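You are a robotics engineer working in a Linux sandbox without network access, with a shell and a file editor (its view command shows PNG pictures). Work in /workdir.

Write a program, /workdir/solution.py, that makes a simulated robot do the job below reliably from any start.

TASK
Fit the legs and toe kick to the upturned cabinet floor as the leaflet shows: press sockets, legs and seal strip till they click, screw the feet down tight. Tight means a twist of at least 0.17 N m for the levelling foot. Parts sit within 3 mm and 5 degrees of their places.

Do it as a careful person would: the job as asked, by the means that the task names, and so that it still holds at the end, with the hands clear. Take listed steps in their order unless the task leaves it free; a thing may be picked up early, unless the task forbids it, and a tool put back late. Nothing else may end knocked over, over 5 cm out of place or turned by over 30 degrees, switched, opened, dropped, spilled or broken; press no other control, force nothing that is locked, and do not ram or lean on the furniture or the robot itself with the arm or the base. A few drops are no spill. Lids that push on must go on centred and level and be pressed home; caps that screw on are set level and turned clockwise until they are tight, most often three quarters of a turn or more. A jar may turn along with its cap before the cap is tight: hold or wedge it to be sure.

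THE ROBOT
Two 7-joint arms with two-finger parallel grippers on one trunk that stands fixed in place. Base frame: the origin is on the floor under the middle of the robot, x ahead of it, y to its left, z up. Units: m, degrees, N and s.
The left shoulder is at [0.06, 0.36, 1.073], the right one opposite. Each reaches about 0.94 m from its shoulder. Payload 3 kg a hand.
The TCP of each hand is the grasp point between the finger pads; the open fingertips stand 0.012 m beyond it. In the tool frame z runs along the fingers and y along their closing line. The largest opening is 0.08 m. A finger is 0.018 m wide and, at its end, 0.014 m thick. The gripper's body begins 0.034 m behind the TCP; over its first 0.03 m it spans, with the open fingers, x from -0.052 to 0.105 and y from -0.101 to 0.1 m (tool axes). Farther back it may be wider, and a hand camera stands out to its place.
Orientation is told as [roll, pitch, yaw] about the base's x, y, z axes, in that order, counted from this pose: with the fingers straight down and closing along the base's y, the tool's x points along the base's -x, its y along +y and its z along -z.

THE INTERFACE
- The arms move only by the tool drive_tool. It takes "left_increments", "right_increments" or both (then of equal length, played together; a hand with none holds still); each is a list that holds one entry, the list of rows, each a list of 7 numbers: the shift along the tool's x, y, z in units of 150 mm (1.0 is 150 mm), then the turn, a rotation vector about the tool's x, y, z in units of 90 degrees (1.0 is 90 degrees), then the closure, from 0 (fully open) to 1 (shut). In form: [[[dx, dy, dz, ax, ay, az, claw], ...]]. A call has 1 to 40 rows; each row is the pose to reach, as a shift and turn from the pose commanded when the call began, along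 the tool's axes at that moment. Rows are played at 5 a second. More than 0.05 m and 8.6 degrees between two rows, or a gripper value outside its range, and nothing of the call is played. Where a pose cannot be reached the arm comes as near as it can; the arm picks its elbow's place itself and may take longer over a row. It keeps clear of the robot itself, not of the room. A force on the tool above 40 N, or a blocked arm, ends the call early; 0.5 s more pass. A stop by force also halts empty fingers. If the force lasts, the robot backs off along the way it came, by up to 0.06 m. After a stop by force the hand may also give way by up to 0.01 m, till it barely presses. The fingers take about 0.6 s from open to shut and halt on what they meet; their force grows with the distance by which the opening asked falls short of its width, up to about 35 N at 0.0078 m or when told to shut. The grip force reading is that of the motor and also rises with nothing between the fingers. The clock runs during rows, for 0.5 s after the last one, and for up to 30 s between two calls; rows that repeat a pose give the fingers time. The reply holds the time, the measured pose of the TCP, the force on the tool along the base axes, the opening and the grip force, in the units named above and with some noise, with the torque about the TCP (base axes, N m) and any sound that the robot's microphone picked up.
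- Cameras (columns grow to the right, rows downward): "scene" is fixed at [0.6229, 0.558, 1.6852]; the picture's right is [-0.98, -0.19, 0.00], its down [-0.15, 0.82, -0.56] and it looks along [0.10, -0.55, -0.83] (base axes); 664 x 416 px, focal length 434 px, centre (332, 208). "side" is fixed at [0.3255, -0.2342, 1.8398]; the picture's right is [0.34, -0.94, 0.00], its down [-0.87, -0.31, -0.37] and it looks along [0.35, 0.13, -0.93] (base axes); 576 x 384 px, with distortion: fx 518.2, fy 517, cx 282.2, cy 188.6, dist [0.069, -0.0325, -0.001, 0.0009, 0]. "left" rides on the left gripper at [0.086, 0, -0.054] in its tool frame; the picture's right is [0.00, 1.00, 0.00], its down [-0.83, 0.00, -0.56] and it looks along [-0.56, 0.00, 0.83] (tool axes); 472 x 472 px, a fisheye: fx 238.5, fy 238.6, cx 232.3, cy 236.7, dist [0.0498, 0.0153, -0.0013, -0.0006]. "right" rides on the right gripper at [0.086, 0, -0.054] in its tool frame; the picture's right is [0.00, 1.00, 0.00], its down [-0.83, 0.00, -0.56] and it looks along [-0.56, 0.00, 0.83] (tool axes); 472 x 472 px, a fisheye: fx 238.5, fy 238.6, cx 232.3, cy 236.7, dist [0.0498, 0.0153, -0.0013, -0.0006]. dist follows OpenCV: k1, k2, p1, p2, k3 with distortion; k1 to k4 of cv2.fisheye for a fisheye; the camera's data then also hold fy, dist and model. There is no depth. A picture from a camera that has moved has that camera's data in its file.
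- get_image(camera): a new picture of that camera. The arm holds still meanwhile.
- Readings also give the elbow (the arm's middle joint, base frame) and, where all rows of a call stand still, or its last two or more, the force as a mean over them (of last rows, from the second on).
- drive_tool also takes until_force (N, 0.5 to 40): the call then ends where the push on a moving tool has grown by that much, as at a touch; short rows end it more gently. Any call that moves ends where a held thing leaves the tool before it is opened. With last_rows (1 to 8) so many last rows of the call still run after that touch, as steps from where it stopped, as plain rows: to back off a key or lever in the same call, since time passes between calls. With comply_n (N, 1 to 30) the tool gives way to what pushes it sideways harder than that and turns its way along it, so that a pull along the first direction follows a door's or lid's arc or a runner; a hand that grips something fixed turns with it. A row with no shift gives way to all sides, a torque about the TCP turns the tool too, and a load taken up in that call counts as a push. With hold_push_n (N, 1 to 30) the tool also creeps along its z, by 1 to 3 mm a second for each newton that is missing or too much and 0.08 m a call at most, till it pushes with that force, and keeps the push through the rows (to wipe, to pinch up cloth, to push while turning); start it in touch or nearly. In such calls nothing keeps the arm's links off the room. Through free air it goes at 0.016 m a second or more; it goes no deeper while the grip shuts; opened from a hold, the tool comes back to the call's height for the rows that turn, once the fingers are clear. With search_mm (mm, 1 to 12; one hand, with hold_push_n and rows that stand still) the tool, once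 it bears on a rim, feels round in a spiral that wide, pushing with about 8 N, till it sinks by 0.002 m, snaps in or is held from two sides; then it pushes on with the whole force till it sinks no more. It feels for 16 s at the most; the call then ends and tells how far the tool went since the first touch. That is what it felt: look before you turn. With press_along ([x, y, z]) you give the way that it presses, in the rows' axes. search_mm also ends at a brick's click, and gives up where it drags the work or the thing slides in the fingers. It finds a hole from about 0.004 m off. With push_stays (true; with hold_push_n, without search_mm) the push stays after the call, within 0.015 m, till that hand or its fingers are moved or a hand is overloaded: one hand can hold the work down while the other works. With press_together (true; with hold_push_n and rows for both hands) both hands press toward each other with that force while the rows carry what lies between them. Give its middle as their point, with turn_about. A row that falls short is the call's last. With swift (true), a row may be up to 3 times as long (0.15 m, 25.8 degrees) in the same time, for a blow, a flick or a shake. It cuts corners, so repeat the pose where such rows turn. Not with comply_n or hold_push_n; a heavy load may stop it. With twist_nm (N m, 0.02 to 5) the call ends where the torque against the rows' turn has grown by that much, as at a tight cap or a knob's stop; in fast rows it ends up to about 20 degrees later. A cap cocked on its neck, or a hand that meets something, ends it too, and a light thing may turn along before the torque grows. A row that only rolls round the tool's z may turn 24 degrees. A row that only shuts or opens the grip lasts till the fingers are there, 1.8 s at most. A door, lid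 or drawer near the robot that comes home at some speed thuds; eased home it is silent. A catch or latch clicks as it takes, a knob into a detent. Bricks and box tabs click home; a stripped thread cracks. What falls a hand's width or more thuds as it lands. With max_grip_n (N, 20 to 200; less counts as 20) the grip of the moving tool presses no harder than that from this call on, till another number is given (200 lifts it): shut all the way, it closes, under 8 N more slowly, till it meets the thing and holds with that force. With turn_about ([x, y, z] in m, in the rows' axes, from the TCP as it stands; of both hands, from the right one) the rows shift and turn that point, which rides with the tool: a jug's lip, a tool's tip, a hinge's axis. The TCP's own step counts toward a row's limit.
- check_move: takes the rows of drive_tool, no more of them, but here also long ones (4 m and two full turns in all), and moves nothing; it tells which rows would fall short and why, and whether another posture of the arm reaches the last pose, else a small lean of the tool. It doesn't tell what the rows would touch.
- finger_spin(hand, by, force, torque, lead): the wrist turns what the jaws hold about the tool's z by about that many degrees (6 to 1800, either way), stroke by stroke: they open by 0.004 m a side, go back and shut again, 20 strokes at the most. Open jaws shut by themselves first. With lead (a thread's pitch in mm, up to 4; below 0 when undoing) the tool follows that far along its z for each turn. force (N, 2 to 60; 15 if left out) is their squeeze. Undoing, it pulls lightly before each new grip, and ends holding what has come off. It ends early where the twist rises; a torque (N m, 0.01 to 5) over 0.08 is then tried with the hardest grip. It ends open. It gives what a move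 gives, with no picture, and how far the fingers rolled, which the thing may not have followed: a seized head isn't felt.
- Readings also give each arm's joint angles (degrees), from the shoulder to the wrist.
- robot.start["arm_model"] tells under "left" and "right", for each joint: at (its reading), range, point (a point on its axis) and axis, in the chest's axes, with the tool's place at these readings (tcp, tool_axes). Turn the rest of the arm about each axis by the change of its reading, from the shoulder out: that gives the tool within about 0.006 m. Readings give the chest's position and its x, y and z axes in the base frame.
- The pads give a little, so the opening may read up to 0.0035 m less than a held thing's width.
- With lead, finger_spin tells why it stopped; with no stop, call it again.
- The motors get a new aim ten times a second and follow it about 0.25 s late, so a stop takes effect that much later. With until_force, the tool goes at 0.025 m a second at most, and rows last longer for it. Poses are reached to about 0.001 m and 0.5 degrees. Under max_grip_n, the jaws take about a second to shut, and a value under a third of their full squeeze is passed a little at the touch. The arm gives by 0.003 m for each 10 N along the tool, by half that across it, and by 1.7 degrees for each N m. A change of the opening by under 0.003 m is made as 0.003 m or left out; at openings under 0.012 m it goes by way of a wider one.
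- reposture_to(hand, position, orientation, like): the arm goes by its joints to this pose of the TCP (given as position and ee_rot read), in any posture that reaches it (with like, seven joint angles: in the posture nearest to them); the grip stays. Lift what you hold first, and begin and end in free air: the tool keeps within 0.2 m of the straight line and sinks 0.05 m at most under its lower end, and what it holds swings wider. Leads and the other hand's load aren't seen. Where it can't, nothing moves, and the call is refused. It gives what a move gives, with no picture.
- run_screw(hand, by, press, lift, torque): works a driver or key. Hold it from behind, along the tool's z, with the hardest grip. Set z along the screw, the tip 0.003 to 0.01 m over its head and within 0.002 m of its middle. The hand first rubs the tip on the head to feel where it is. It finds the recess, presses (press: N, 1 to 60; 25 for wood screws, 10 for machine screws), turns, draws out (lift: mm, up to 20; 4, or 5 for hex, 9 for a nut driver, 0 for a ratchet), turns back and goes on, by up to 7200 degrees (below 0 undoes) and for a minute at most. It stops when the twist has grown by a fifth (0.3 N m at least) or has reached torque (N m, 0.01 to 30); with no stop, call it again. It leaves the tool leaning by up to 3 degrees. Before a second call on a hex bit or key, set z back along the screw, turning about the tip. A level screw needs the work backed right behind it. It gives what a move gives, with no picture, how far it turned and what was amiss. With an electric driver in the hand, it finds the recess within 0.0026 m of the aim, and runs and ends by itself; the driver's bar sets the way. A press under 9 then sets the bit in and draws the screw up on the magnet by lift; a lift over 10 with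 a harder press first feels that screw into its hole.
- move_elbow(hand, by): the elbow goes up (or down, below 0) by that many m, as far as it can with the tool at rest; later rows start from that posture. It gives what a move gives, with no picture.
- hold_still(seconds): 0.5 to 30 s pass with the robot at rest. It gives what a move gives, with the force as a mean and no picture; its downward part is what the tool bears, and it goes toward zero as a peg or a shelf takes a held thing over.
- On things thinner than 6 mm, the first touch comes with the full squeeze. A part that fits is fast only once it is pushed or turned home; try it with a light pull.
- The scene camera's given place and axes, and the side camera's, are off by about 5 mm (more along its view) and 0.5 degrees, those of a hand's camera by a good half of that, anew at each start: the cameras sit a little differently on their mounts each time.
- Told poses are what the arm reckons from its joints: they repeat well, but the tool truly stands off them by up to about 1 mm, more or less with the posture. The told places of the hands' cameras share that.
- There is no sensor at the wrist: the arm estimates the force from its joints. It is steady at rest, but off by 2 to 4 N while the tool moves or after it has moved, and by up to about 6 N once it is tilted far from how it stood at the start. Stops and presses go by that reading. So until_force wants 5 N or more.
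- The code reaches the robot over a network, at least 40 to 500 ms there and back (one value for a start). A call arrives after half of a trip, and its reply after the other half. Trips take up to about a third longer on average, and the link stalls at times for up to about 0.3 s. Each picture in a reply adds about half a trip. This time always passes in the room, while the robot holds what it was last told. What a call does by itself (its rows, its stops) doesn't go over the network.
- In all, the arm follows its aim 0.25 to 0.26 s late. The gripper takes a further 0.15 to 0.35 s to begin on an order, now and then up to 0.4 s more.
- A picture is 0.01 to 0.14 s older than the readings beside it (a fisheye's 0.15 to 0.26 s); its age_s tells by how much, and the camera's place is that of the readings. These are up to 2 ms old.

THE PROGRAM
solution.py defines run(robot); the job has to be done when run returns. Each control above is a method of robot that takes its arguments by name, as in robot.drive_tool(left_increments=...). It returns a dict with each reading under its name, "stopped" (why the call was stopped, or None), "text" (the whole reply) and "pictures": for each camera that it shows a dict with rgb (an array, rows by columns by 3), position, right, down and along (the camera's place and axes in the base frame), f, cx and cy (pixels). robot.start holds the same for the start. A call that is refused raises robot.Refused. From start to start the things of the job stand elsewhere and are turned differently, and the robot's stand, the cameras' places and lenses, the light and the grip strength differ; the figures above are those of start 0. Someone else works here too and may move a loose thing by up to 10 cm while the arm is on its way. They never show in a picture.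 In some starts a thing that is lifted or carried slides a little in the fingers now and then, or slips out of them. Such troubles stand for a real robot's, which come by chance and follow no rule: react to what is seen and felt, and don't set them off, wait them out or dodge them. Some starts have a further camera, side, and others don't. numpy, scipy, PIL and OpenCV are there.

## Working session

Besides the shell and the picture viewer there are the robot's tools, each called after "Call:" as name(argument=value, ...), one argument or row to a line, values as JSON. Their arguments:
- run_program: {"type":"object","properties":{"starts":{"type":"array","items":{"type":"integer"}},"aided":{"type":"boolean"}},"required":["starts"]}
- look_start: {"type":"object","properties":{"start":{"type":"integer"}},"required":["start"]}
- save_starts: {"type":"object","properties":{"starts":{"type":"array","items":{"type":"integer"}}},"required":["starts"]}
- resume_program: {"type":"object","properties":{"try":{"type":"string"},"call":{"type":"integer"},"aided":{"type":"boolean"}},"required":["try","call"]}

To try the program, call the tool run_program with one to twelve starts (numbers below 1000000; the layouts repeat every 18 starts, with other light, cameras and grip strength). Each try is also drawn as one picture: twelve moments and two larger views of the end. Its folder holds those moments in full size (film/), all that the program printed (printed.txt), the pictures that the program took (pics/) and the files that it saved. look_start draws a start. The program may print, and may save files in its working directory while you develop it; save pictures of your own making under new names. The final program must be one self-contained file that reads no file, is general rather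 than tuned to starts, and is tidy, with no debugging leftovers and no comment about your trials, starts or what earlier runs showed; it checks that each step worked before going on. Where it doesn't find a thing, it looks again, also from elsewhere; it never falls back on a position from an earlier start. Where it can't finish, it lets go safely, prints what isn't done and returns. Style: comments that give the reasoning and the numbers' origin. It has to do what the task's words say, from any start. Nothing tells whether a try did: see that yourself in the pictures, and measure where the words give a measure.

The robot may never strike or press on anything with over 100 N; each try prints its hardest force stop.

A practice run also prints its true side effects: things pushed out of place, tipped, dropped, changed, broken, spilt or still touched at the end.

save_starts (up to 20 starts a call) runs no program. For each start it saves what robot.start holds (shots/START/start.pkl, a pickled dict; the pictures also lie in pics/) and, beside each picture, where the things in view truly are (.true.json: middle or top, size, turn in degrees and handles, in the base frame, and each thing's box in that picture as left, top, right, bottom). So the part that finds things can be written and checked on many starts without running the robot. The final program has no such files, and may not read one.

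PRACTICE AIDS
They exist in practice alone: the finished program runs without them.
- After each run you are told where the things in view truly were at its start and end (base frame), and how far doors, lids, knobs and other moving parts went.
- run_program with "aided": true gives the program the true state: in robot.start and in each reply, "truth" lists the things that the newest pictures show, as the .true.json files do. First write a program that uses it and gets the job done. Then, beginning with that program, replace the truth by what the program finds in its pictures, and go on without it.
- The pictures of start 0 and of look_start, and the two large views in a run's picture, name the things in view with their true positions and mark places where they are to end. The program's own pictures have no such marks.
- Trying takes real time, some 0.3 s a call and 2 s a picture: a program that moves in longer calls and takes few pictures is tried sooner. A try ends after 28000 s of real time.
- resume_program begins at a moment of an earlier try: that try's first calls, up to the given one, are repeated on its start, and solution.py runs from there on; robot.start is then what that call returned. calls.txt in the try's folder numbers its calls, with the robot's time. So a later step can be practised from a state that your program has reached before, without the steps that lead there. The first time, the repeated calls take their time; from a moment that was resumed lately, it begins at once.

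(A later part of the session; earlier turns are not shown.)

```bash
cd /workdir/dev; wc -l src/*; cat src/60_job.py
```

```text
  213 src/10_geometry.py
   88 src/20_parts.py
  244 src/30_vision.py
  184 src/35_search.py
  199 src/40_arm.py
  262 src/50_world.py
  491 src/60_job.py
 1681 total


# ---------------------------------------------------------------------------------------------
# The job.
# ---------------------------------------------------------------------------------------------
# The far stations come first, so that a leaning hand never has to reach over a taller part.
STEPS = [(kind, station) for kind in KINDS for station in (range(4) if kind.count > 1 else [None])]

# Where a hand stands to look the bench over, three views at a time: how far ahead of the panel's
# middle and aside of it, and the hand's yaw and pitch. The last round is for the panel itself.
ROUNDS = [((-0.03, 0.31, 0, 10), (0.13, 0.31, 0, 0), (0.07, 0.36, -75, 10)),
          ((-0.10, 0.22, 20, 15), (0.12, 0.37, -30, 5), (-0.02, 0.37, -110, 10)),
          ((-0.05, 0.07, 0, 10), (0.02, 0.10, -80, 10), (-0.10, 0.0, 25, 20))]


def aligned(thing, seat):
    """The least motion that takes the part to the seat, given its symmetry."""
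    motion = shift(place(seat) - place(thing.pose)) @ swing(thing.pose[:3, 2], seat[:3, 2], place(thing.pose))
    if thing.kind.period:
        off = bearing((inverse(seat) @ motion @ thing.pose)[:, 0])
        motion = spin(seat[:3, 2], -wrap(off, thing.kind.period), place(seat)) @ motion
    return motion


class Job:
    def __init__(self, robot):
        readings = dict(robot.start)
        self.arms = self.left, self.right = [Arm(robot, readings, name) for name in ('left', 'right')]
        self.active = self.right    # the arm that last set out
        self.world = None
        self.first_views, self.first_things = [], []
        self.unseen = 0             # how many parts the last search left unfound
        self.misses = 0             # failed attempts with the present hold on a part

    def partner(self, arm):
        return self.right if arm is self.left else self.left

    # ----- Getting about

    def route(self, arm, goal):
        """Up, across and down, as low as leaves 20 mm of room: what slips then falls least."""
        if self.world is None:
            return arm.move(goal)
        cloud, start = self.world.cloud(), arm.aim
        opening = arm.opening if arm.held else max(arm.opening, (1 - arm.closure) * OPEN)
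        lowest = min(start[2, 3], goal[2, 3])
        for height, inward in itertools.product(np.arange(lowest, 1.15, 0.015), (0, 0.06, 0.12)):
            ends = [raised(pose, max(height - pose[2, 3], 0)) for pose in (start, goal)]
            half = arm.path(ends[1:], start=ends[0])
            way = [ends[0], shift(-inward * X) @ half[len(half) // 2], ends[1]]
            across = arm.path(way, pace=0.02, start=ends[0])
            # Even unseen, no small part stands higher than 45 mm.
            under = min((arm.held.at(pose @ arm.held.pose) if arm.held else hand(pose, opening)).heights()[0]
                        for pose in across)
            if (under > self.world.bench.height + 0.05 and max(map(arm.stretch, across)) < FULL_STRETCH + MM
                    and self.world.room(across, opening, cloud, arm.held, 0.02, 0.02) >= 0.02):
                return arm.move(*(pose for pose in way if apart(pose, start)[0] > MM), goal)
        arm.snags.append(goal)
        raise Trouble(f'no free way for the {arm.name} arm')

    def park(self, arm):
        home = shift([0.60, 0.56, 1.02] if arm is self.left else [0.64, -0.43, 1.03]) @ tool(0)
        if apart(arm.pose, home)[0] > 0.01:
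            self.route(arm, home)

    def travel(self, arm, goal):
        self.park(self.partner(arm))
        self.active = arm
        self.route(arm, goal)

    def look_from(self, arm, pose):
        self.travel(arm, arm.within_reach(pose))
        return arm.look()

    # ----- Finding things

    def find_panel(self):
        """The panel's rough pose from its 16 peg holes, whose spacing also tells its height."""
        for x, y in ((0.51, -0.15), (0.58, 0.0), (0.58, -0.3), (0.45, -0.05)):
            view = self.look_from(self.right, shift([x, y, 1.08]) @ tool(0))
            for below in (0.34, 0.38, 0.30, 0.42, 0.26):
                middle = np.array([x + 0.17, y, 1.08 - below])
                panel, count = match_panel(find_holes(view, middle, 0.3))
                if count >= 13:
                    return panel
        raise Trouble('the cabinet floor was not found')

    def calibrate_hand(self, arm, rough):
        """Finds how the camera sits on this hand, and returns the panel's pose as it sees it."""
        views = []
        for ahead, aside, yaw, pitch, distance in (
                (-0.01, -0.07, 0, 10, 0.26), (-0.01, 0.07, 0, 10, 0.26), (-0.01, 0.03, 50, 10, 0.22),
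                (0.04, 0.03, -10, 0, 0.20), (-0.03, 0.02, -70, 10, 0.22), (-0.01, 0.03, -150, 15, 0.24)):
            point = apply(rough, [ahead, aside * arm.side, 0])
            views.append(self.look_from(arm, aimed(point, yaw * arm.side, pitch, distance)))
        found = calibrate(views, rough)
        if found:
            # Pictures leave 2 mm of doubt between the camera's height and the panel's: feel it.
            touch = shift(apply(found[1], [-0.08, 0.02 * arm.side, FINGERTIP])) @ tool(-45 * arm.side)
            arm.closure = 1
            arm.move(raised(touch, 0.05), raised(touch, 0.012))
            touched = arm.feel(raised(touch, -0.012), force=5) > 3 * MM
            found = touched and calibrate(views, found[1], arm.pose[2, 3] - FINGERTIP)
            arm.move(raised(touch, 0.02))
            arm.closure = 0
            arm.move(raised(touch, 0.2))
        if not found:
            raise Trouble(f'the {arm.name} camera could not be set up on the peg holes')
        arm.mount, panel = found
        return panel

    def survey(self, arm, panel, stands):
        return [self.look_from(arm, shift(place(panel) + [ahead, aside * arm.side, 0.25])
                               @ tool(yaw * arm.side, pitch))
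                for ahead, aside, yaw, pitch in stands]

    def collect(self, views, side, on_panel=False):
        """The lacking parts that the views show on that side of the bench, with their support."""
        world, bench = self.world, self.world.bench
        span = sorted(world.panel[1, 3] + side * np.array((-0.15, 0.2) if on_panel else (0.1, 0.6)))
        area = np.array([[bench.low[0], max(span[0], bench.low[1] - 0.02)], [bench.high[0], span[1]]])
        grounds = [bench.height, world.panel[2, 3]] if on_panel else [bench.height]
        models = [kind.resting(0, 0, 0, 0, ground) for kind in KINDS if world.lacking(kind)
                  for ground in grounds]
        return find_parts(views, models, area, bench, world.loose + world.fixtures())

    def adopt(self, found):
        """Takes the best finds for the lacking parts. One that lies in what was taken for clutter
        has to be a sure find, and the clutter is then mapped anew."""
        world = self.world
        for thing in sorted(found, key=found.get, reverse=True):
            cluttered = thing.gap(world.clutter, 1) <= 0
            if world.lacking(thing.kind) and (found[thing] > 0.75 or not cluttered):
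                world.loose.append(thing)
                if cluttered:
                    self.first_things.append(copy.copy(thing))
                    world.clutter = find_clutter(self.first_views, world.bench, self.first_things)

    def set_up(self):
        self.left.drift = np.zeros(3)
        panel = self.calibrate_hand(self.right, self.find_panel())
        views = {self.right: self.survey(self.right, panel, ROUNDS[0])}
        self.left.drift = place(self.calibrate_hand(self.left, panel)) - place(panel)
        views[self.left] = self.survey(self.left, panel, ROUNDS[0])
        self.first_views = views[self.left] + views[self.right]
        bench = Bench(panel, self.first_views)
        self.world = world = World(bench, find_leaflet(self.first_views, bench))
        self.adopt(self.collect(views[self.left], 1) | self.collect(views[self.right], -1))
        self.first_things = [copy.copy(thing) for thing in world.loose + world.fixtures()]
        world.clutter = find_clutter(self.first_views, bench, self.first_things)

    def search(self, kind):
        """Looks over the bench again, nearest places first, while a part that has gone astray is
        not found or none of the kind is known."""
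        world = self.world
        here = (place(self.active.pose) - place(world.panel))[1]
        rounds = sorted(itertools.product(self.arms, ROUNDS),
                        key=lambda entry: abs(entry[0].side * entry[1][0][1] - here)
                        + 0.2 * (entry[1] is ROUNDS[1]))
        for arm, stands in rounds:
            if (sum(map(world.lacking, KINDS)) <= self.unseen
                    and any(thing.kind is kind for thing in world.loose)):
                break
            views = self.survey(arm, world.panel, stands)
            world.review(views)
            self.adopt(self.collect(views, arm.side, stands is ROUNDS[2]))
        self.unseen = sum(map(world.lacking, KINDS))

    # ----- Choosing how

    def onward(self, arm, held, station, cloud):
        """The cost of getting a held part to its seat without laying it down."""
        if angle(held.pose[:3, 2], -Z) < 40:
            return self.world.seating(arm, held, station, cloud)[0]
        return 10 + self.world.passing(arm, self.partner(arm), held, station, cloud)[0]

    def choose_grasp(self, things, ways, station=..., limit=np.inf):
        """The cheapest of the ways to take one of the things. If a station is given, the part has
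        to get there without being laid down, and that counts too."""
        world, options, known, best = self.world, [], {}, None
        for thing, arm in itertools.product(things, self.arms):
            cloud = world.cloud(without=thing)
            for grasp in ways(arm, thing):
                upright = station is not ... and is_upright(thing)
                options.append((grasp.cost + (world.seating(arm, grasp.held, station)[0] if upright else 0),
                                grasp, cloud))
        for least, grasp, cloud in sorted(options, key=lambda option: option[0]):
            if least >= limit:
                break
            grasp.cost += world.hindrance(grasp, cloud)
            if grasp.cost < limit and station is not ...:
                # Grasps that hold the part alike, but for its symmetry, go on alike.
                pose, period = grasp.held.pose, grasp.thing.kind.period
                key = (grasp.arm, *pose[:3, 2].round(2), *place(pose).round(3),
                       period and round(bearing(pose[1, :3])) % period)
                if key not in known:
                    known[key] = self.onward(grasp.arm, grasp.held, station, cloud)
                grasp.cost += known[key]
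            if grasp.cost < limit:
                best, limit = grasp, grasp.cost
        return best

    def choose_laying(self, arm, station):
        """A tool pose that sets the held part down where it can be taken on from best."""
        world, held = self.world, arm.held
        cloud = world.cloud()
        near = place(world.panel) + [-0.03, 0.25 * arm.side, 0]
        if held.kind is SOCKET:
            near = place(world.panel)
        ways = (pose for spot in world.spots(held.kind, near)[:80:2]
                for pose in itertools.islice(world.layings(arm, held, spot, cloud), 0, None, 3))
        best, limit = None, 100
        for count, pose in enumerate(itertools.islice(ways, 24)):
            grasp = self.choose_grasp([held.at(pose @ held.pose)], square_grasps, station, limit)
            if grasp:
                best, limit = pose, grasp.cost
            elif best is None:
                best = pose
            if limit < 25 + 5 * count:
                break
        return best

    # ----- Handling

    def check_hold(self, arm, view=None):
        """Measures how the part sits in the fingers. A leg held across shows this hand's camera
        little but its end, so that is left to the other hand's."""
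        if view or arm.held.kind is not LEG or abs(arm.held.pose[2, 2]) > 0.7:
            view = view or arm.look()
            others = [] if apart(view.hand.pose, arm.pose)[0] < MM else [hand(arm.pose, arm.opening)]
            load, support = fit_held(view, arm.load, arm.pose, others)
            if support > 0.5:
                arm.held = load.at(inverse(arm.pose) @ load.pose)

    def close_in(self, grasp):
        """From the hover pose to the part, and grips it."""
        arm = grasp.arm
        arm.snags.append(grasp.pose)
        if arm.feel(grasp.pose, pace=0.005, force=7) > 2 * MM:
            raise Trouble(f'the {arm.name} hand met something on its way to the {grasp.thing.kind.name}')
        arm.grip(grasp.held, square=grasp.square)
        arm.snags.pop()
        self.misses = 0 if grasp.square else 2
        if not grasp.square:    # the jaws have centred it, and if they shut to its width, turned it
            pose = shift(-apply(arm.held.pose, arm.held.solids[0].centre) * Y) @ arm.held.pose
            if arm.opening / MM < arm.held.kind.width + 2:
                pose = swing(pose[:3, 2], pose[:3, 2] * [1, 0, 1]) @ pose
            arm.held = arm.held.at(pose)

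    def take(self, grasp):
        arm, thing, world = grasp.arm, grasp.thing, self.world
        arm.closure = 1 - grasp.opening / OPEN
        # A long part is looked at from higher up, so that an end of it shows.
        self.travel(arm, backed(grasp.pose, HOVER if thing.radius < 0.1 else 0.13))
        view = arm.look()
        others = [other for other in world.loose + world.fixtures() if other is not thing]
        measured, support = judge([view], thing, others)
        world.review([view])
        if support < 0.55:
            world.loose = [other for other in world.loose if other is not thing]
            arm.snags.append(grasp.pose)
            raise Trouble(f'the {thing.kind.name} is not where it was')
        thing.pose = measured.pose
        if world.hindrance(grasp, world.cloud(without=thing)) == np.inf:
            raise Trouble(f'there is less room round the {thing.kind.name} than it seemed')
        arm.move(backed(grasp.pose, 0.045))
        world.loose = [other for other in world.loose if other is not thing]
        self.close_in(grasp)
        arm.move(raised(arm.aim, 0.035), pace=0.015)
        self.check_hold(arm)

    def let_go(self, arm):
        if arm.held:
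            arm.open(min(arm.opening + PLAY, OPEN))
        arm.move(backed(arm.aim, HOVER), pace=0.02)

    def hand_over(self, giver, pose, grasp):
        taker = grasp.arm
        self.travel(giver, pose)
        taker.closure = 1 - grasp.opening / OPEN
        self.route(taker, backed(grasp.pose, 0.11))
        taker.move(backed(grasp.pose, 0.05))
        self.check_hold(giver, taker.look())
        grasp.thing.pose = inverse(aligned(giver.load, grasp.thing.pose)) @ grasp.thing.pose
        givers = hand(giver.pose, giver.opening + PLAY).skin(6 * MM)
        if hand(grasp.pose, grasp.opening).gap(givers, 0.01) < 2 * MM:
            raise Trouble(f'the {grasp.thing.kind.name} has slid in the {giver.name} hand')
        taker.move(backed(grasp.pose, 0.04))
        self.close_in(grasp)
        self.let_go(giver)
        self.park(giver)
        self.active = taker
        self.check_hold(taker)

    def lay_down(self, arm, station):
        world, pose = self.world, self.choose_laying(arm, station)
        if pose is None:
            raise Trouble(f'no place to lay the {arm.held.kind.name} down')
        self.travel(arm, raised(pose, 0.03))
        arm.feel(raised(pose, -8 * MM), force=5)
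        world.loose.append(arm.held.at(pose @ arm.held.pose))
        self.let_go(arm)

    # ----- Fitting

    def sight_seat(self, view, kind, station, hidden_by):
        """The part's seat as this picture shows it. The same picture shows the held part, so the
        errors of arm and camera drop out."""
        world = self.world
        holes = [Thing(HOLE, world.panel @ shift(hole)) for number, hole in enumerate(HOLES)
                 if (SOCKET, number // 4) not in world.fitted]
        seat = world.seat(kind, station)
        fit = Fit([view], holes + world.assembly(), [2 * MM, 2 * MM, 0.5 * MM, 0, 0, 0.5],
                  shift(place(seat)), hidden_by + world.loose, windows=(3, 2, 1.2, 0.8))
        if fit.support < 0.4:       # a poor picture: the panel's last measure has to do
            return seat
        # The panel has 2 mm of play between its corner blocks; the bench keeps its height.
        world.bench.panel = raised(fit.motion @ world.panel, -fit.step[2])
        return fit.motion @ seat

    def set_on(self, arm, station, pose):
        """Lines the part up over its seat and lowers it till it bears. Returns the seated pose."""
        kind = arm.held.kind
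        above = (kind.entry + 12) * MM
        self.travel(arm, raised(pose, above))
        for _ in range(3):
            view = arm.look()
            self.check_hold(arm, view)
            pose = aligned(arm.load, self.sight_seat(view, kind, station, [arm.load])) @ arm.pose
            distance, turn = apart(arm.pose, raised(pose, above))
            if distance < 2.5 * MM and turn < 1.5:
                break
            arm.move(raised(pose, above))
        arm.heard = ''
        arm.feel(raised(pose, above - 8 * MM), raised(pose, -MM))
        # Caught on a rim: feel round for the way in. Nothing would stop the strip lengthwise.
        if arm.pose[2, 3] - pose[2, 3] > (kind.bears + 2.5) * MM and kind is not STRIP:
            arm.press([arm.aim] * 10, 10, search_mm=4)
        return pose

    def press_home(self, arm):
        if 'snap' not in arm.heard:
            arm.press([arm.aim] * 10, 30)
        for _ in range(5):      # beyond 30 N, in steps of about 4 N up to the robot's own stop
            if 'snap' in arm.heard or arm.drive([shift(2.2 * MM * arm.downward()) @ arm.aim] * 3):
                break
        arm.press([arm.aim] * 5, 2)
        if 'snap' not in arm.heard:
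            raise Trouble(f'the {arm.held.kind.name} did not click')

    def stroke(self, arm, station, span):
        """Turns the gripped foot clockwise under a light push, as far as the hand has room, and
        lets go. Returns how high the foot then stands and the twist that it held against."""
        world, start, foot = self.world, arm.aim, arm.load
        axis, turned, stopped = place(foot.pose), 0, None
        while turned < span - 12 and not stopped:
            # 90 degrees a call, so that the push is taken up anew as the foot sinks.
            turns = np.linspace(turned, min(turned + 90, span - 12), 13)[1:]
            level = raised(start, arm.pose[2, 3] - start[2, 3])
            stopped = arm.press([spin(Z, -turn, axis) @ level for turn in turns], 5, twist_nm=0.5)
            turned = turns[-1]
        # The wrist's own friction blurs its torque by 0.2 N m. So the pads are wound on till they
        # slip on a tight foot, and the twist is what the reading drops by as they let go.
        arm.drive([spin(Z, -turn, axis) @ arm.aim for turn in (3, 6, 9, 12, 12, 12)])
        proud = arm.load.pose[2, 3] - world.seat(FOOT, station)[2, 3]
        twist = arm.reading('wrist_torque')[2]
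        arm.open(FOOT.width * MM + PLAY)
        world.note_fitted(FOOT, station, proud)
        return proud, twist - arm.reading('wrist_torque')[2]

    def screw_down(self, station):
        """Tightens a foot that stands on its leg, stroke by stroke, from the roomiest hold."""
        world = self.world
        foot = world.fitted.pop((FOOT, station))
        cloud = world.cloud()
        world.fitted[FOOT, station] = foot
        holds = [(arm, from_above(FOOT, 0, pitch)) for arm in self.arms for pitch in range(-30, 31, 5)]
        arm, held = min(holds, key=lambda hold: world.seating(*hold, station, cloud)[0]
                        + 10 * (hold[0] is not self.active))
        _, start, span = world.seating(arm, held, station, cloud)
        if span == 0:
            raise Trouble('there is no room to turn the foot')
        axis, proud = place(world.seat(FOOT, station)), foot.pose[2, 3] - FOOT.seat * MM
        arm.closure = 1 - (FOOT.width * MM + PLAY) / OPEN
        # The thread's pitch is 3 mm, so three turns take the foot home; six are allowed.
        for _ in range(6 * 360 // (span - 12) + 1):
            ways = [spin(Z, -turn, axis) @ raised(start, proud + 4 * MM) for turn in np.arange(0, span + 1, 6.5)]
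            nearest = min(range(len(ways)), key=lambda i: apart(ways[i], arm.aim)[1])
            if np.less(apart(ways[nearest], arm.aim), (8 * MM, 8)).all():
                arm.move(*ways[nearest::-1], raised(start, proud))      # back round the foot
            else:
                if norm(place(arm.aim) - place(start)) < 0.03:
                    self.let_go(arm)
                self.travel(arm, backed(raised(start, proud), HOVER))
                arm.feel(raised(start, proud), pace=0.005, force=7)
            # Under 25 N of grip the pads slip at about 0.5 N m, which spares the thread.
            arm.grip(FOOT.at(inverse(arm.pose) @ raised(start, proud) @ held.pose), force=25)
            proud, twist = self.stroke(arm, station, span)
            if twist > 0.26 and proud < 3 * MM:     # half as much again as the 0.17 N m asked for
                self.let_go(arm)
                return
        raise Trouble('the foot does not get tight')

    def install(self, arm, station, pose, span):
        kind = arm.held.kind
        pose = self.set_on(arm, station, pose)
        proud = arm.pose[2, 3] - pose[2, 3]
        if kind in (FOOT, BOARD) and proud > (kind.bears + 2.5) * MM:
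            raise Trouble(f'the {kind.name} does not go on')
        if kind is FOOT:
            self.stroke(arm, station, span)
            return
        if kind is not BOARD:       # its clips just slide down the legs
            self.press_home(arm)
        self.world.note_fitted(kind, station)
        self.world.done.add((kind, station))
        self.let_go(arm)

    def advance(self, kind, station):
        """Does the next step toward having a part of that kind home at the station."""
        world = self.world
        if (kind, station) in world.fitted:
            self.screw_down(station)
            return world.done.add((kind, station))
        arm = next((arm for arm in self.arms if arm.held), None)
        if arm is None:
            self.search(kind)
            things = [thing for thing in world.loose if thing.kind is kind]
            grasp = (self.choose_grasp(things, square_grasps, station)
                     or self.choose_grasp(things, square_grasps) or self.choose_grasp(things, awkward_grasps))
            if grasp is None:
                self.unseen = 0
                raise Trouble(f'no {kind.name} is in sight and in reach')
            return self.take(grasp)
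        cloud = world.cloud()
        if self.misses < 2:     # else a fresh hold is the likeliest cure
            cost, pose, span = world.seating(arm, arm.held, station, cloud)
            if cost < np.inf:
                return self.install(arm, station, pose, span)
            if angle(arm.held.pose[:3, 2], -Z) > 40:
                cost, pose, grasp = world.passing(arm, self.partner(arm), arm.held, station, cloud)
                if cost < np.inf:
                    return self.hand_over(arm, pose, grasp)
        return self.lay_down(arm, station)

    def back_off(self):
        """Gets both hands clear of whatever they were at: the empty ones first."""
        self.misses += 1
        for arm in sorted(self.arms, key=lambda arm: arm.held is not None):
            with contextlib.suppress(Trouble):
                if arm.held:
                    arm.move(raised(arm.aim, 0.05))
                elif arm.pose[2, 3] < 1.0:
                    arm.open(min(max(arm.opening + 0.01, 0.035), OPEN))
                    arm.move(backed(arm.aim, 0.05))

    def persist(self, step, finished, attempts):
        """Repeats the step till the condition holds, backing off from whatever goes wrong."""
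        for _ in range(attempts):
            try:
                step()
            except Trouble as trouble:
                print(f'Trouble: {trouble}.')
                self.back_off()
            if finished():
                return True
        return False

    def work(self):
        if self.persist(self.set_up, lambda: self.world, 3):
            for step in STEPS:
                if not self.persist(lambda: self.advance(*step), lambda: step in self.world.done, 20):
                    break

    def leave(self):
        """Puts down what is still held, takes the hands clear, and tells what is not done."""
        for arm in self.arms:
            if arm.held:
                self.persist(lambda: self.lay_down(arm, ...), lambda: not arm.held, 3)
            self.persist(lambda: self.park(arm), lambda: arm.pose[2, 3] > 1.0, 3)
        undone = [kind.name for kind, station in STEPS
                  if not self.world or (kind, station) not in self.world.done]
        print('Not done: ' + ', '.join(undone) + '.' if undone else 'All parts are fitted.')


def run(robot):
    job = Job(robot)
    try:
        job.work()
    finally:
        job.leave()
```

```bash
cd /workdir/dev; cat src/10_geometry.py src/20_parts.py src/40_arm.py
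```

```text
import contextlib
import copy
import dataclasses
import functools
import itertools

import cv2
import numpy as np
from scipy.optimize import least_squares
from scipy.spatial import ConvexHull, cKDTree
from scipy.spatial.transform import Rotation

# ---------------------------------------------------------------------------------------------
# Geometry. A pose is a 4 x 4 matrix; lengths are in metres and angles in degrees.
# ---------------------------------------------------------------------------------------------
MM = 0.001
X, Y, Z = np.eye(3)


def shift(offset):
    pose = np.eye(4)
    pose[:3, 3] = offset
    return pose


def spin(axis, degrees, about=(0, 0, 0)):
    pose = np.eye(4)
    pose[:3, :3] = cv2.Rodrigues(np.radians(degrees) * np.asarray(axis, float))[0]
    pose[:3, 3] = about - pose[:3, :3] @ about
    return pose


def inverse(pose):
    return np.linalg.inv(pose)


def apply(pose, points):
    return np.asarray(points) @ pose[:3, :3].T + pose[:3, 3]


def place(pose):
    return pose[:3, 3].copy()


def put(pose, point):
    """The same orientation at another place."""
    return shift(point - place(pose)) @ pose


def norm(vectors):
    return np.linalg.norm(vectors, axis=-1)


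def unit(vectors):
    return vectors / (norm(vectors)[..., None] + 1e-12)


def wrap(degrees, period=360):
    return (degrees + period / 2) % period - period / 2


def bearing(vector):
    return np.degrees(np.arctan2(vector[1], vector[0]))


def angle(a, b):
    return np.degrees(np.arccos(np.clip(unit(a) @ unit(b), -1, 1)))


def rotation_vector(pose):
    return Rotation.from_matrix(pose[:3, :3]).as_rotvec(degrees=True)


def swing(a, b, about=(0, 0, 0)):
    """The shortest turn that takes direction a to direction b."""
    return spin(unit(np.cross(a, b)), angle(a, b), about)


def nudge(step, about=(0, 0, 0)):
    """Six numbers, a shift and a rotation vector, as a pose."""
    return shift(step[:3]) @ spin(step[3:], 1, about)


def apart(a, b):
    """How far two poses are from each other, in metres and in degrees."""
    return norm(place(a) - place(b)), norm(rotation_vector(inverse(a) @ b))


class Solid:
    """The convex hull of some points (mm). Every shape is made of a few of these."""

    def __init__(self, points):
        points = np.asarray(points, float) * MM
        hull = ConvexHull(points)
        self.corners, self.centre = points[hull.vertices], points[hull.vertices].mean(0)
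        self.facets, self.facet_planes = points[hull.simplices], hull.equations
        planes = np.unique(hull.equations.round(7), axis=0)
        self.normals, self.offsets = planes[:, :3], -planes[:, 3]
        self.neighbours, self.radius = hull.neighbors, norm(self.corners - self.centre).max()

    def may_hide(self, eye, other):
        """A quick test: do the balls round the two overlap, as seen from the eye?"""
        a, b = self.centre - eye, other.centre - eye
        far_a, far_b = (a @ a) ** 0.5, (b @ b) ** 0.5
        apart = a / far_a - b / far_b
        return (apart @ apart) ** 0.5 < 1.5 * (self.radius / far_a + other.radius / far_b)

    def gap(self, points):
        """Distance from the outside, a little too small off the edges; below 0 inside."""
        return (points @ self.normals.T - self.offsets).max(-1)

    def entry(self, eye, points, grow):
        """Where each ray from the eye enters (1 = at its point); infinite for a miss."""
        slope = (points - eye) @ self.normals.T + 1e-12
        reach = (self.offsets + grow - self.normals @ eye) / slope
        enter = np.where(slope < 0, reach, 0).max(-1)
        leave = np.where(slope > 0, reach, np.inf).min(-1)
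        return np.where(enter < leave, enter, np.inf)

    def rim(self, eye, spacing):
        """Points on the edges between facets seen and unseen, and the way out at each."""
        seen = self.facet_planes @ np.r_[eye, 1] > 0
        facet, opposite = np.nonzero(seen[:, None] & ~seen[self.neighbours])
        start = self.facets[facet, (opposite + 1) % 3]
        run = self.facets[facet, (opposite + 2) % 3] - start
        ends = np.cumsum(norm(run))
        marks = np.arange(spacing / 2, norm(run).sum(), spacing)
        edge = np.searchsorted(ends, marks)
        points = start[edge] + run[edge] * (1 - (ends[edge] - marks) / norm(run)[edge])[:, None]
        out = unit(np.cross(points - eye, run[edge]))
        return points, out * np.sign(((points - self.centre) * out).sum(1))[:, None]

    @functools.cache
    def skin(self, spacing):
        """Points all over the surface, about one to a cube of that size, and the corners."""
        points = []
        for facet in self.facets:
            count = int(2 * norm(facet - facet[[1, 2, 0]]).max() / spacing) + 1
            i, j = np.triu_indices(count + 1)
            points.append(np.c_[i, j - i, count - j] / count @ facet)
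        points = np.concatenate(points)
        outer_first = points[np.argsort(-norm(points - self.centre))]
        _, first = np.unique((outer_first / spacing).round(), axis=0, return_index=True)
        return outer_first[first]


def box(x, y, z, chamfer=0):
    """Each of x, y and z is a range, or the half width of a centred one."""
    ranges = np.array([r if np.ndim(r) else (-r, r) for r in (x, y, z)], float)
    inner = ranges + [chamfer, -chamfer]
    return Solid([corner for axis in np.eye(3, dtype=bool)
                  for corner in itertools.product(*np.where(axis[:, None], ranges, inner))])


def lathe(*profile, x=0, y=0, sides=36):
    """A body of revolution about z, from (radius, height) pairs."""
    turn = np.arange(sides) * 2 * np.pi / sides
    return Solid([(x + r * np.cos(t), y + r * np.sin(t), z) for r, z in profile for t in turn])


class Thing:
    """Solids at a pose. `kind` is the Kind of a part, or None for anything else."""

    def __init__(self, solids, pose, kind=None):
        self.solids, self.pose, self.kind = solids, pose, kind
        self.corners = np.concatenate([solid.corners for solid in solids])
        self.local_centre = (self.corners.min(0) + self.corners.max(0)) / 2
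        self.radius = norm(self.corners - self.local_centre).max()

    @property
    def centre(self):
        return apply(self.pose, self.local_centre)

    def at(self, pose):
        twin = copy.copy(self)
        twin.pose = pose
        return twin

    def heights(self):
        z = apply(self.pose, self.corners)[:, 2]
        return z.min(), z.max()

    def gap(self, points, within):
        """The least distance to any of the points, or `within` if that is less."""
        near = apply(inverse(self.pose), points[norm(points - self.centre) < self.radius + within])
        return min(solid.gap(near).min(initial=within) for solid in self.solids)

    def entry(self, eye, points, grow=0.0):
        back = inverse(self.pose)
        eye, points = apply(back, eye), apply(back, points)
        return np.min([solid.entry(eye, points, grow) for solid in self.solids], axis=0)

    def outline(self, eye, spacing):
        """Points on the silhouette as seen from the eye, and the way out at each."""
        eye = apply(inverse(self.pose), eye)
        rims = []
        for solid in self.solids:
            points, out = solid.rim(eye, spacing)
            free = np.ones(len(points), bool)
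            for other in self.solids:
                if other is not solid and other.may_hide(eye, solid):
                    free &= np.isinf(other.entry(eye, points + 0.2 * MM * out, 0))
            rims.append((points[free], out[free]))
        points, out = (np.concatenate(column) for column in zip(*rims))
        return apply(self.pose, points), out @ self.pose[:3, :3].T

    def skin(self, spacing):
        return apply(self.pose, np.concatenate([solid.skin(spacing) for solid in self.solids]))

    def core(self):
        """Points well inside the main solid."""
        main = self.solids[0]
        return apply(self.pose, 0.7 * main.skin(6 * MM) + 0.3 * main.centre)


# ---------------------------------------------------------------------------------------------
# The parts, the cabinet floor and the hand. All sizes (mm) are measured from close pictures.
# A part's frame has its origin at the middle of its underside, as it stands when fitted.
# ---------------------------------------------------------------------------------------------
@dataclasses.dataclass(eq=False)
class Kind:
    name: str
    count: int
    solids: list        # the main one comes first
    period: int         # it fits the same after this turn about z; 0: after any turn
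    rests: list         # ways to lie on a flat top, as turns; the usual one comes first
    shade: tuple        # least and most brightness, as a share of the bench's
    width: float        # where it is gripped, mm
    handle: float       # height of the pads' middle on it, mm
    seat: float         # height of its origin over the panel once fitted, mm
    entry: float        # how far above that it first meets what takes it, mm
    bears: float        # and how far above that it rests till it is pressed or screwed home, mm

    def at(self, pose):
        return Thing(self.solids, pose, self)

    def resting(self, rest, x, y, yaw, ground):
        thing = self.at(spin(Z, yaw) @ self.rests[rest])
        return thing.at(shift([x, y, ground] - thing.centre * [1, 1, 0]
                              - thing.heights()[0] * Z) @ thing.pose)


UPRIGHT, ON_SIDE, UPSIDE_DOWN = np.eye(4), spin(Y, 90), spin(Y, 180)
PEGS = list(itertools.product((-16, 16), repeat=2))
CLIP_X, CLIP_Y = 95, 38         # the clips' middles, along the toe kick and off it


def clip(x):
    """One of the toe kick's C-shaped clips, with its stem and its plate."""
    ring = [Solid([(x + r * np.cos(t), CLIP_Y + r * np.sin(t), z) for r in (16.8, 19.7)
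                   for t in np.radians([start, start + 19]) for z in (44, 56)])
            for start in range(47, 313, 19)]
    return ring + [box((x - 6, x + 6), (8, 20), (44, 56)), box((x - 19, x + 19), (8, 10), (36, 63))]


SOCKET = Kind('socket', 4, [box(25.2, 25.2, (10.5, 18), 1.4), lathe((20.3, 15), (20.3, 40))]
              + [lathe((3, 0), (4, 2), (4, 11), x=x, y=y, sides=8) for x, y in PEGS],
              period=90, rests=[UPRIGHT], shade=(0, 1.0), width=40.5, handle=30,
              seat=-10, entry=10, bears=2.5)
LEG = Kind('leg', 4, [lathe((14.1, 0), (16.2, 2.1), (16.2, 59.4), (13.4, 62.2)),
                      lathe((10.7, 61), (10.7, 73), (9.7, 74))],
           period=0, rests=[ON_SIDE, UPRIGHT], shade=(0.5, 5), width=32, handle=49,
           seat=8, entry=22, bears=2.5)
FOOT = Kind('foot', 4, [lathe((25.2, 19.5), (25.4, 30.3), (24, 32)), lathe((15, 0), (15, 20))],
            period=0, rests=[UPRIGHT], shade=(0, 1.3), width=50, handle=26,
            seat=70, entry=12, bears=9)
BOARD = Kind('toe kick', 1, [box(134, 8, (0, 80))] + clip(CLIP_X) + clip(-CLIP_X),
             period=360, rests=[UPRIGHT], shade=(0.3, 6), width=16, handle=63,
             seat=0, entry=38, bears=0)
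STRIP = Kind('seal strip', 1, [box(134, 10.3, (0, 13)), box(134, 1.5, (12, 21))],
             period=180, rests=[UPRIGHT], shade=(0.3, 4), width=20.5, handle=9,
             seat=70.3, entry=10.5, bears=2)
KINDS = [SOCKET, LEG, BOARD, FOOT, STRIP]       # in the leaflet's order

# The panel's frame: origin at the middle of its top, x away from its front edge.
PANEL = [box(125, 134, (-18, 0))]
STATIONS = np.array([(86, 95, 0), (86, -95, 0), (-44, 95, 0), (-44, -95, 0)]) * MM
HOLES = np.array([station + np.array([x, y, 0]) * MM for station in STATIONS for x, y in PEGS])
HOLE = [lathe((4.7, -0.1), (4.7, 0), sides=24)]
CORNER_BLOCKS = [box(sorted((85 * x, 140 * x)), sorted((95 * y, 149 * y)), (-18, -3))
                 for x in (1, -1) for y in (1, -1)]

# The leaflet's stand is a wedge; its origin is at the middle of its front edge.
LEAFLET = [Solid([(x, y, z) for x, z in ((0, 0), (193, 0), (193, 265)) for y in (-210, 210)])]


@functools.cache
def hand_solids(opening):
    """The hand in the tool frame at an opening in whole mm; its camera sees the first five."""
    half = opening / 2
    solids = []
    for side in (1, -1):
        solids.append(box(9, sorted((side * half, side * (half + 14))), (-5, 12.5)))
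        solids.append(Solid([(x, side * (half + y), z) for x in (-11, 11)
                             for y, z in ((0, -5), (14, -5), (27, -20), (27, -34), (0, -34))]))
    body = Solid([(side * x, y, z) for side in (1, -1) for y in (-102, 102)
                  for x, z in ((21, -34), (33, -100))])
    plug, camera, stay = (box((-52, -25), 17, (-80, -45)), box((74, 108), 16, (-85, -48)),
                          box((30, 80), 10, (-100, -70)))
    wrist, knob = lathe((48, -260), (48, -100), sides=16), box(95, 28, (-150, -115))
    return solids + [body, plug, camera, stay, wrist, knob]


# ---------------------------------------------------------------------------------------------
# Moving an arm.
# ---------------------------------------------------------------------------------------------
class Trouble(Exception):
    """A step went wrong in a way that a new look and another attempt may mend."""


DOWN = np.diag([-1.0, 1.0, -1.0, 1.0])      # the tool with its fingers straight down
FINGERTIP = 12 * MM                         # beyond the TCP
PAD = 3.75 * MM                             # a pad's middle, beyond the TCP
OPEN = 0.08
FULL_STRETCH = 0.716                        # shoulder to wrist; a straight arm has 0.719


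def tool(yaw, pitch=0, roll=0):
    return spin(Z, yaw) @ spin(Y, pitch) @ spin(X, roll) @ DOWN


def aimed(point, yaw, pitch, distance):
    """The tool pose whose camera has the point in the middle of its picture, that far away."""
    pose = tool(yaw, pitch)
    return shift(point - apply(pose @ CAMERA, distance * Z)) @ pose


def backed(pose, distance):
    return pose @ shift(-distance * Z)


def raised(pose, height):
    return shift(height * Z) @ pose


def lean_and_yaw(pose):
    """The tool's orientation as a turn about the vertical and then a lean (rotation vector)."""
    lean = swing(-Z, pose[:3, 2])
    return rotation_vector(lean), bearing(lean[:3, :3].T @ -pose[:3, 0])


class Arm:
    def __init__(self, robot, readings, name):
        self.robot, self.readings, self.name = robot, readings, name
        self.side = 1 if name == 'left' else -1
        self.shoulder = np.array(readings['chest position']) + [0.06, 0.36 * self.side, 0]
        self.mount = np.zeros(6)        # where its camera truly sits, from the told pose
        self.drift = np.zeros(3)        # where this arm reads a point, from where the right one does
        self.held = None                # the part in the fingers, posed in the tool frame
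        self.pinch = 0.0                # the opening at which it was gripped
        self.heard = ''
        self.snags = []                 # poses at which something went wrong
        self.aim, self.closure = self.pose, 1 - min(self.opening / OPEN, 1)

    def call(self, control, **arguments):
        try:
            reply = getattr(self.robot, control)(**arguments)
        except self.robot.Refused as refusal:
            raise Trouble(f'the robot refused: {refusal}') from refusal
        self.readings.update(reply)
        self.heard += ' ' + str(reply.get('heard', ''))
        return reply

    def reading(self, name):
        return self.readings[f'{self.name}_{name}']

    @property
    def pose(self):
        return shift(self.reading('position') - self.drift) @ tool(*self.reading('ee_rot')[::-1])

    @property
    def opening(self):
        return self.reading('opening')

    @property
    def load(self):
        """The held part where it is in the room."""
        return self.held.at(self.pose @ self.held.pose)

    def mid_yaw(self, point):
        """The yaw at which the last joint is in the middle of its range of 164 degrees each way."""
        return bearing(point - self.shoulder) - 45 * self.side

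    def stretch(self, pose):
        """Shoulder to wrist; the wrist is 0.207 m behind the TCP and 0.088 m aside."""
        fingers = pose[..., :3, 2]
        wrist = pose[..., :3, 3] - 0.207 * fingers - self.shoulder
        return np.hypot(norm(np.cross(wrist, fingers)) - 0.088, (wrist * fingers).sum(-1))

    def strain(self, pose):
        """0 for an easy pose, more toward the arm's limits or near a snag, infinite beyond."""
        stretch = self.stretch(pose)
        if stretch > FULL_STRETCH or pose[1, 3] * self.side < -0.32:     # the other arm rests there
            return np.inf
        twist = abs(wrap(lean_and_yaw(pose)[1] - self.mid_yaw(place(pose))))
        if twist > 152:
            return np.inf
        snagged = sum(ramp(norm(np.divide(apart(pose, snag), (0.05, 30))), 1, 0) for snag in self.snags)
        return (25 * ramp(stretch, 0.68, FULL_STRETCH) ** 2 + 10 * ramp(twist, 110, 152) + twist / 60
                + 20 * snagged)

    def within_reach(self, pose):
        """The pose, drawn toward the shoulder as far as it must be."""
        while self.stretch(pose) > 0.69:
            pose = shift(0.005 * unit(self.shoulder - place(pose)) * [1, 1, 0]) @ pose
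        return pose

    def path(self, waypoints, pace=0.04, start=None):
        """Poses a row apart. The yaw always goes the way round that the last joint allows."""
        poses = []
        for a, b in itertools.pairwise([self.aim if start is None else start, *waypoints]):
            ends = []
            for pose in (a, b):
                lean, yaw = lean_and_yaw(pose)
                mid = self.mid_yaw(place(pose))
                ends.append(np.r_[place(pose), lean, mid + wrap(yaw - mid)])
            change = ends[1] - ends[0]
            turn = np.hypot(norm(change[3:6]), change[6])
            count = int(max(norm(change[:3]) / pace, turn / 6.8)) + 1
            for row in np.linspace(*ends, count + 1)[1:]:
                poses.append(nudge(row[:6]) @ tool(row[6]))
        return poses

    def drive(self, poses, **options):
        """Plays the poses, in as many calls as it takes. Returns why it was stopped, or None."""
        while poses:
            steps = [inverse(self.aim) @ pose for pose in poses[:40]]
            turns = [rotation_vector(step) for step in steps]
            count = next((i for i, turn in enumerate(turns) if norm(turn) > 165), len(steps))
            rows = [[*(place(step) / 0.15).tolist(), *(turn / 90).tolist(), float(self.closure)]
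                    for step, turn in zip(steps[:count], turns)]
            reply = self.call('drive_tool', **{self.name + '_increments': [rows]}, **options)
            # Rows count from the commanded pose. The arm lands some 0.4 mm off it at random, so
            # it is tracked, and taken from the readings where the robot has changed it.
            goal, poses = poses[count - 1], poses[count:]
            error = inverse(goal) @ self.pose
            if reply['stopped'] or 'hold_push_n' in options or norm(place(error)) > 2 * MM:
                self.aim = self.pose
            else:
                self.aim = goal @ nudge(0.3 * np.r_[place(error), rotation_vector(error)])
            if self.held and self.opening < self.pinch / 3:
                name, self.held = self.held.kind.name, None
                raise Trouble(f'the {name} slipped out of the {self.name} hand')
            if reply['stopped']:
                return reply['stopped']
        return None

    def raise_elbow(self):
        """Left to itself the elbow wanders sideways, and the right one has a wall beside it.
        Joints 2 and 3 tell how far the arm's plane leans from the upright."""
        second, third = np.sin(np.radians(self.reading('joint angles')[1:3]))
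        if abs(second * third) > np.sin(np.radians(15)):
            self.call('move_elbow', hand=self.name, by=0.3)

    def move(self, *waypoints, pace=0.04):
        """Through free air, a few rows at a time so as to mind the elbow. The last pose is
        repeated, so that the arm stands still for a picture."""
        goal = waypoints[-1]
        poses, stopped = self.path(waypoints, pace) + [goal], None
        while poses and not stopped:
            self.raise_elbow()
            count = 6 if len(poses) > 8 else 8
            stopped, poses = self.drive(poses[:count]), poses[count:]
        if not stopped and 2 * MM < apart(self.pose, goal)[0] < 0.03:      # what was left of a push
            stopped = self.drive(self.path([goal]) + [goal])
        distance, turn = apart(self.pose, goal)
        if stopped or distance > 5 * MM or turn > 4:
            raise Trouble(f'the {self.name} arm did not get there ({stopped or "out of reach"})')

    def feel(self, *waypoints, pace=0.002, force=6):
        """Moves till there or till it touches something; returns how far short it stopped."""
        self.drive(self.path(waypoints, pace), until_force=force)
        return apart(self.pose, waypoints[-1])[0]

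    def downward(self):
        """The way to aim for a straight push down. A loaded arm gives so that its hand would skid
        outward; aiming a fifth toward the shoulder cancels that."""
        return unit(0.2 * unit((self.shoulder - place(self.aim)) * [1, 1, 0]) - Z)

    def press(self, poses, force, **options):
        """Plays the poses while pushing down. The push stays on afterward."""
        along = (self.downward() @ self.aim[:3, :3]).tolist()
        return self.drive(poses, hold_push_n=force, press_along=along, **options)

    def open(self, opening):
        self.held, self.closure = None, 1 - opening / OPEN
        self.drive([self.aim])

    def grip(self, held, force=200, square=True):
        """Shuts the jaws on a part. The pads give, so the opening reads up to 3.5 mm too little."""
        self.closure = 1
        self.drive([self.aim] * 2, max_grip_n=force)
        excess = self.opening / MM - held.kind.width
        if self.opening < 5 * MM or (square and not -4 < excess < 2.5):
            raise Trouble(f'the {self.name} hand did not get hold of the {held.kind.name}')
        self.held, self.pinch = held, self.opening

    def look(self):
        picture = self.call('get_image', camera=self.name)['pictures'][self.name]
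        return View(picture, self.mount, self.pose, self.opening)
```

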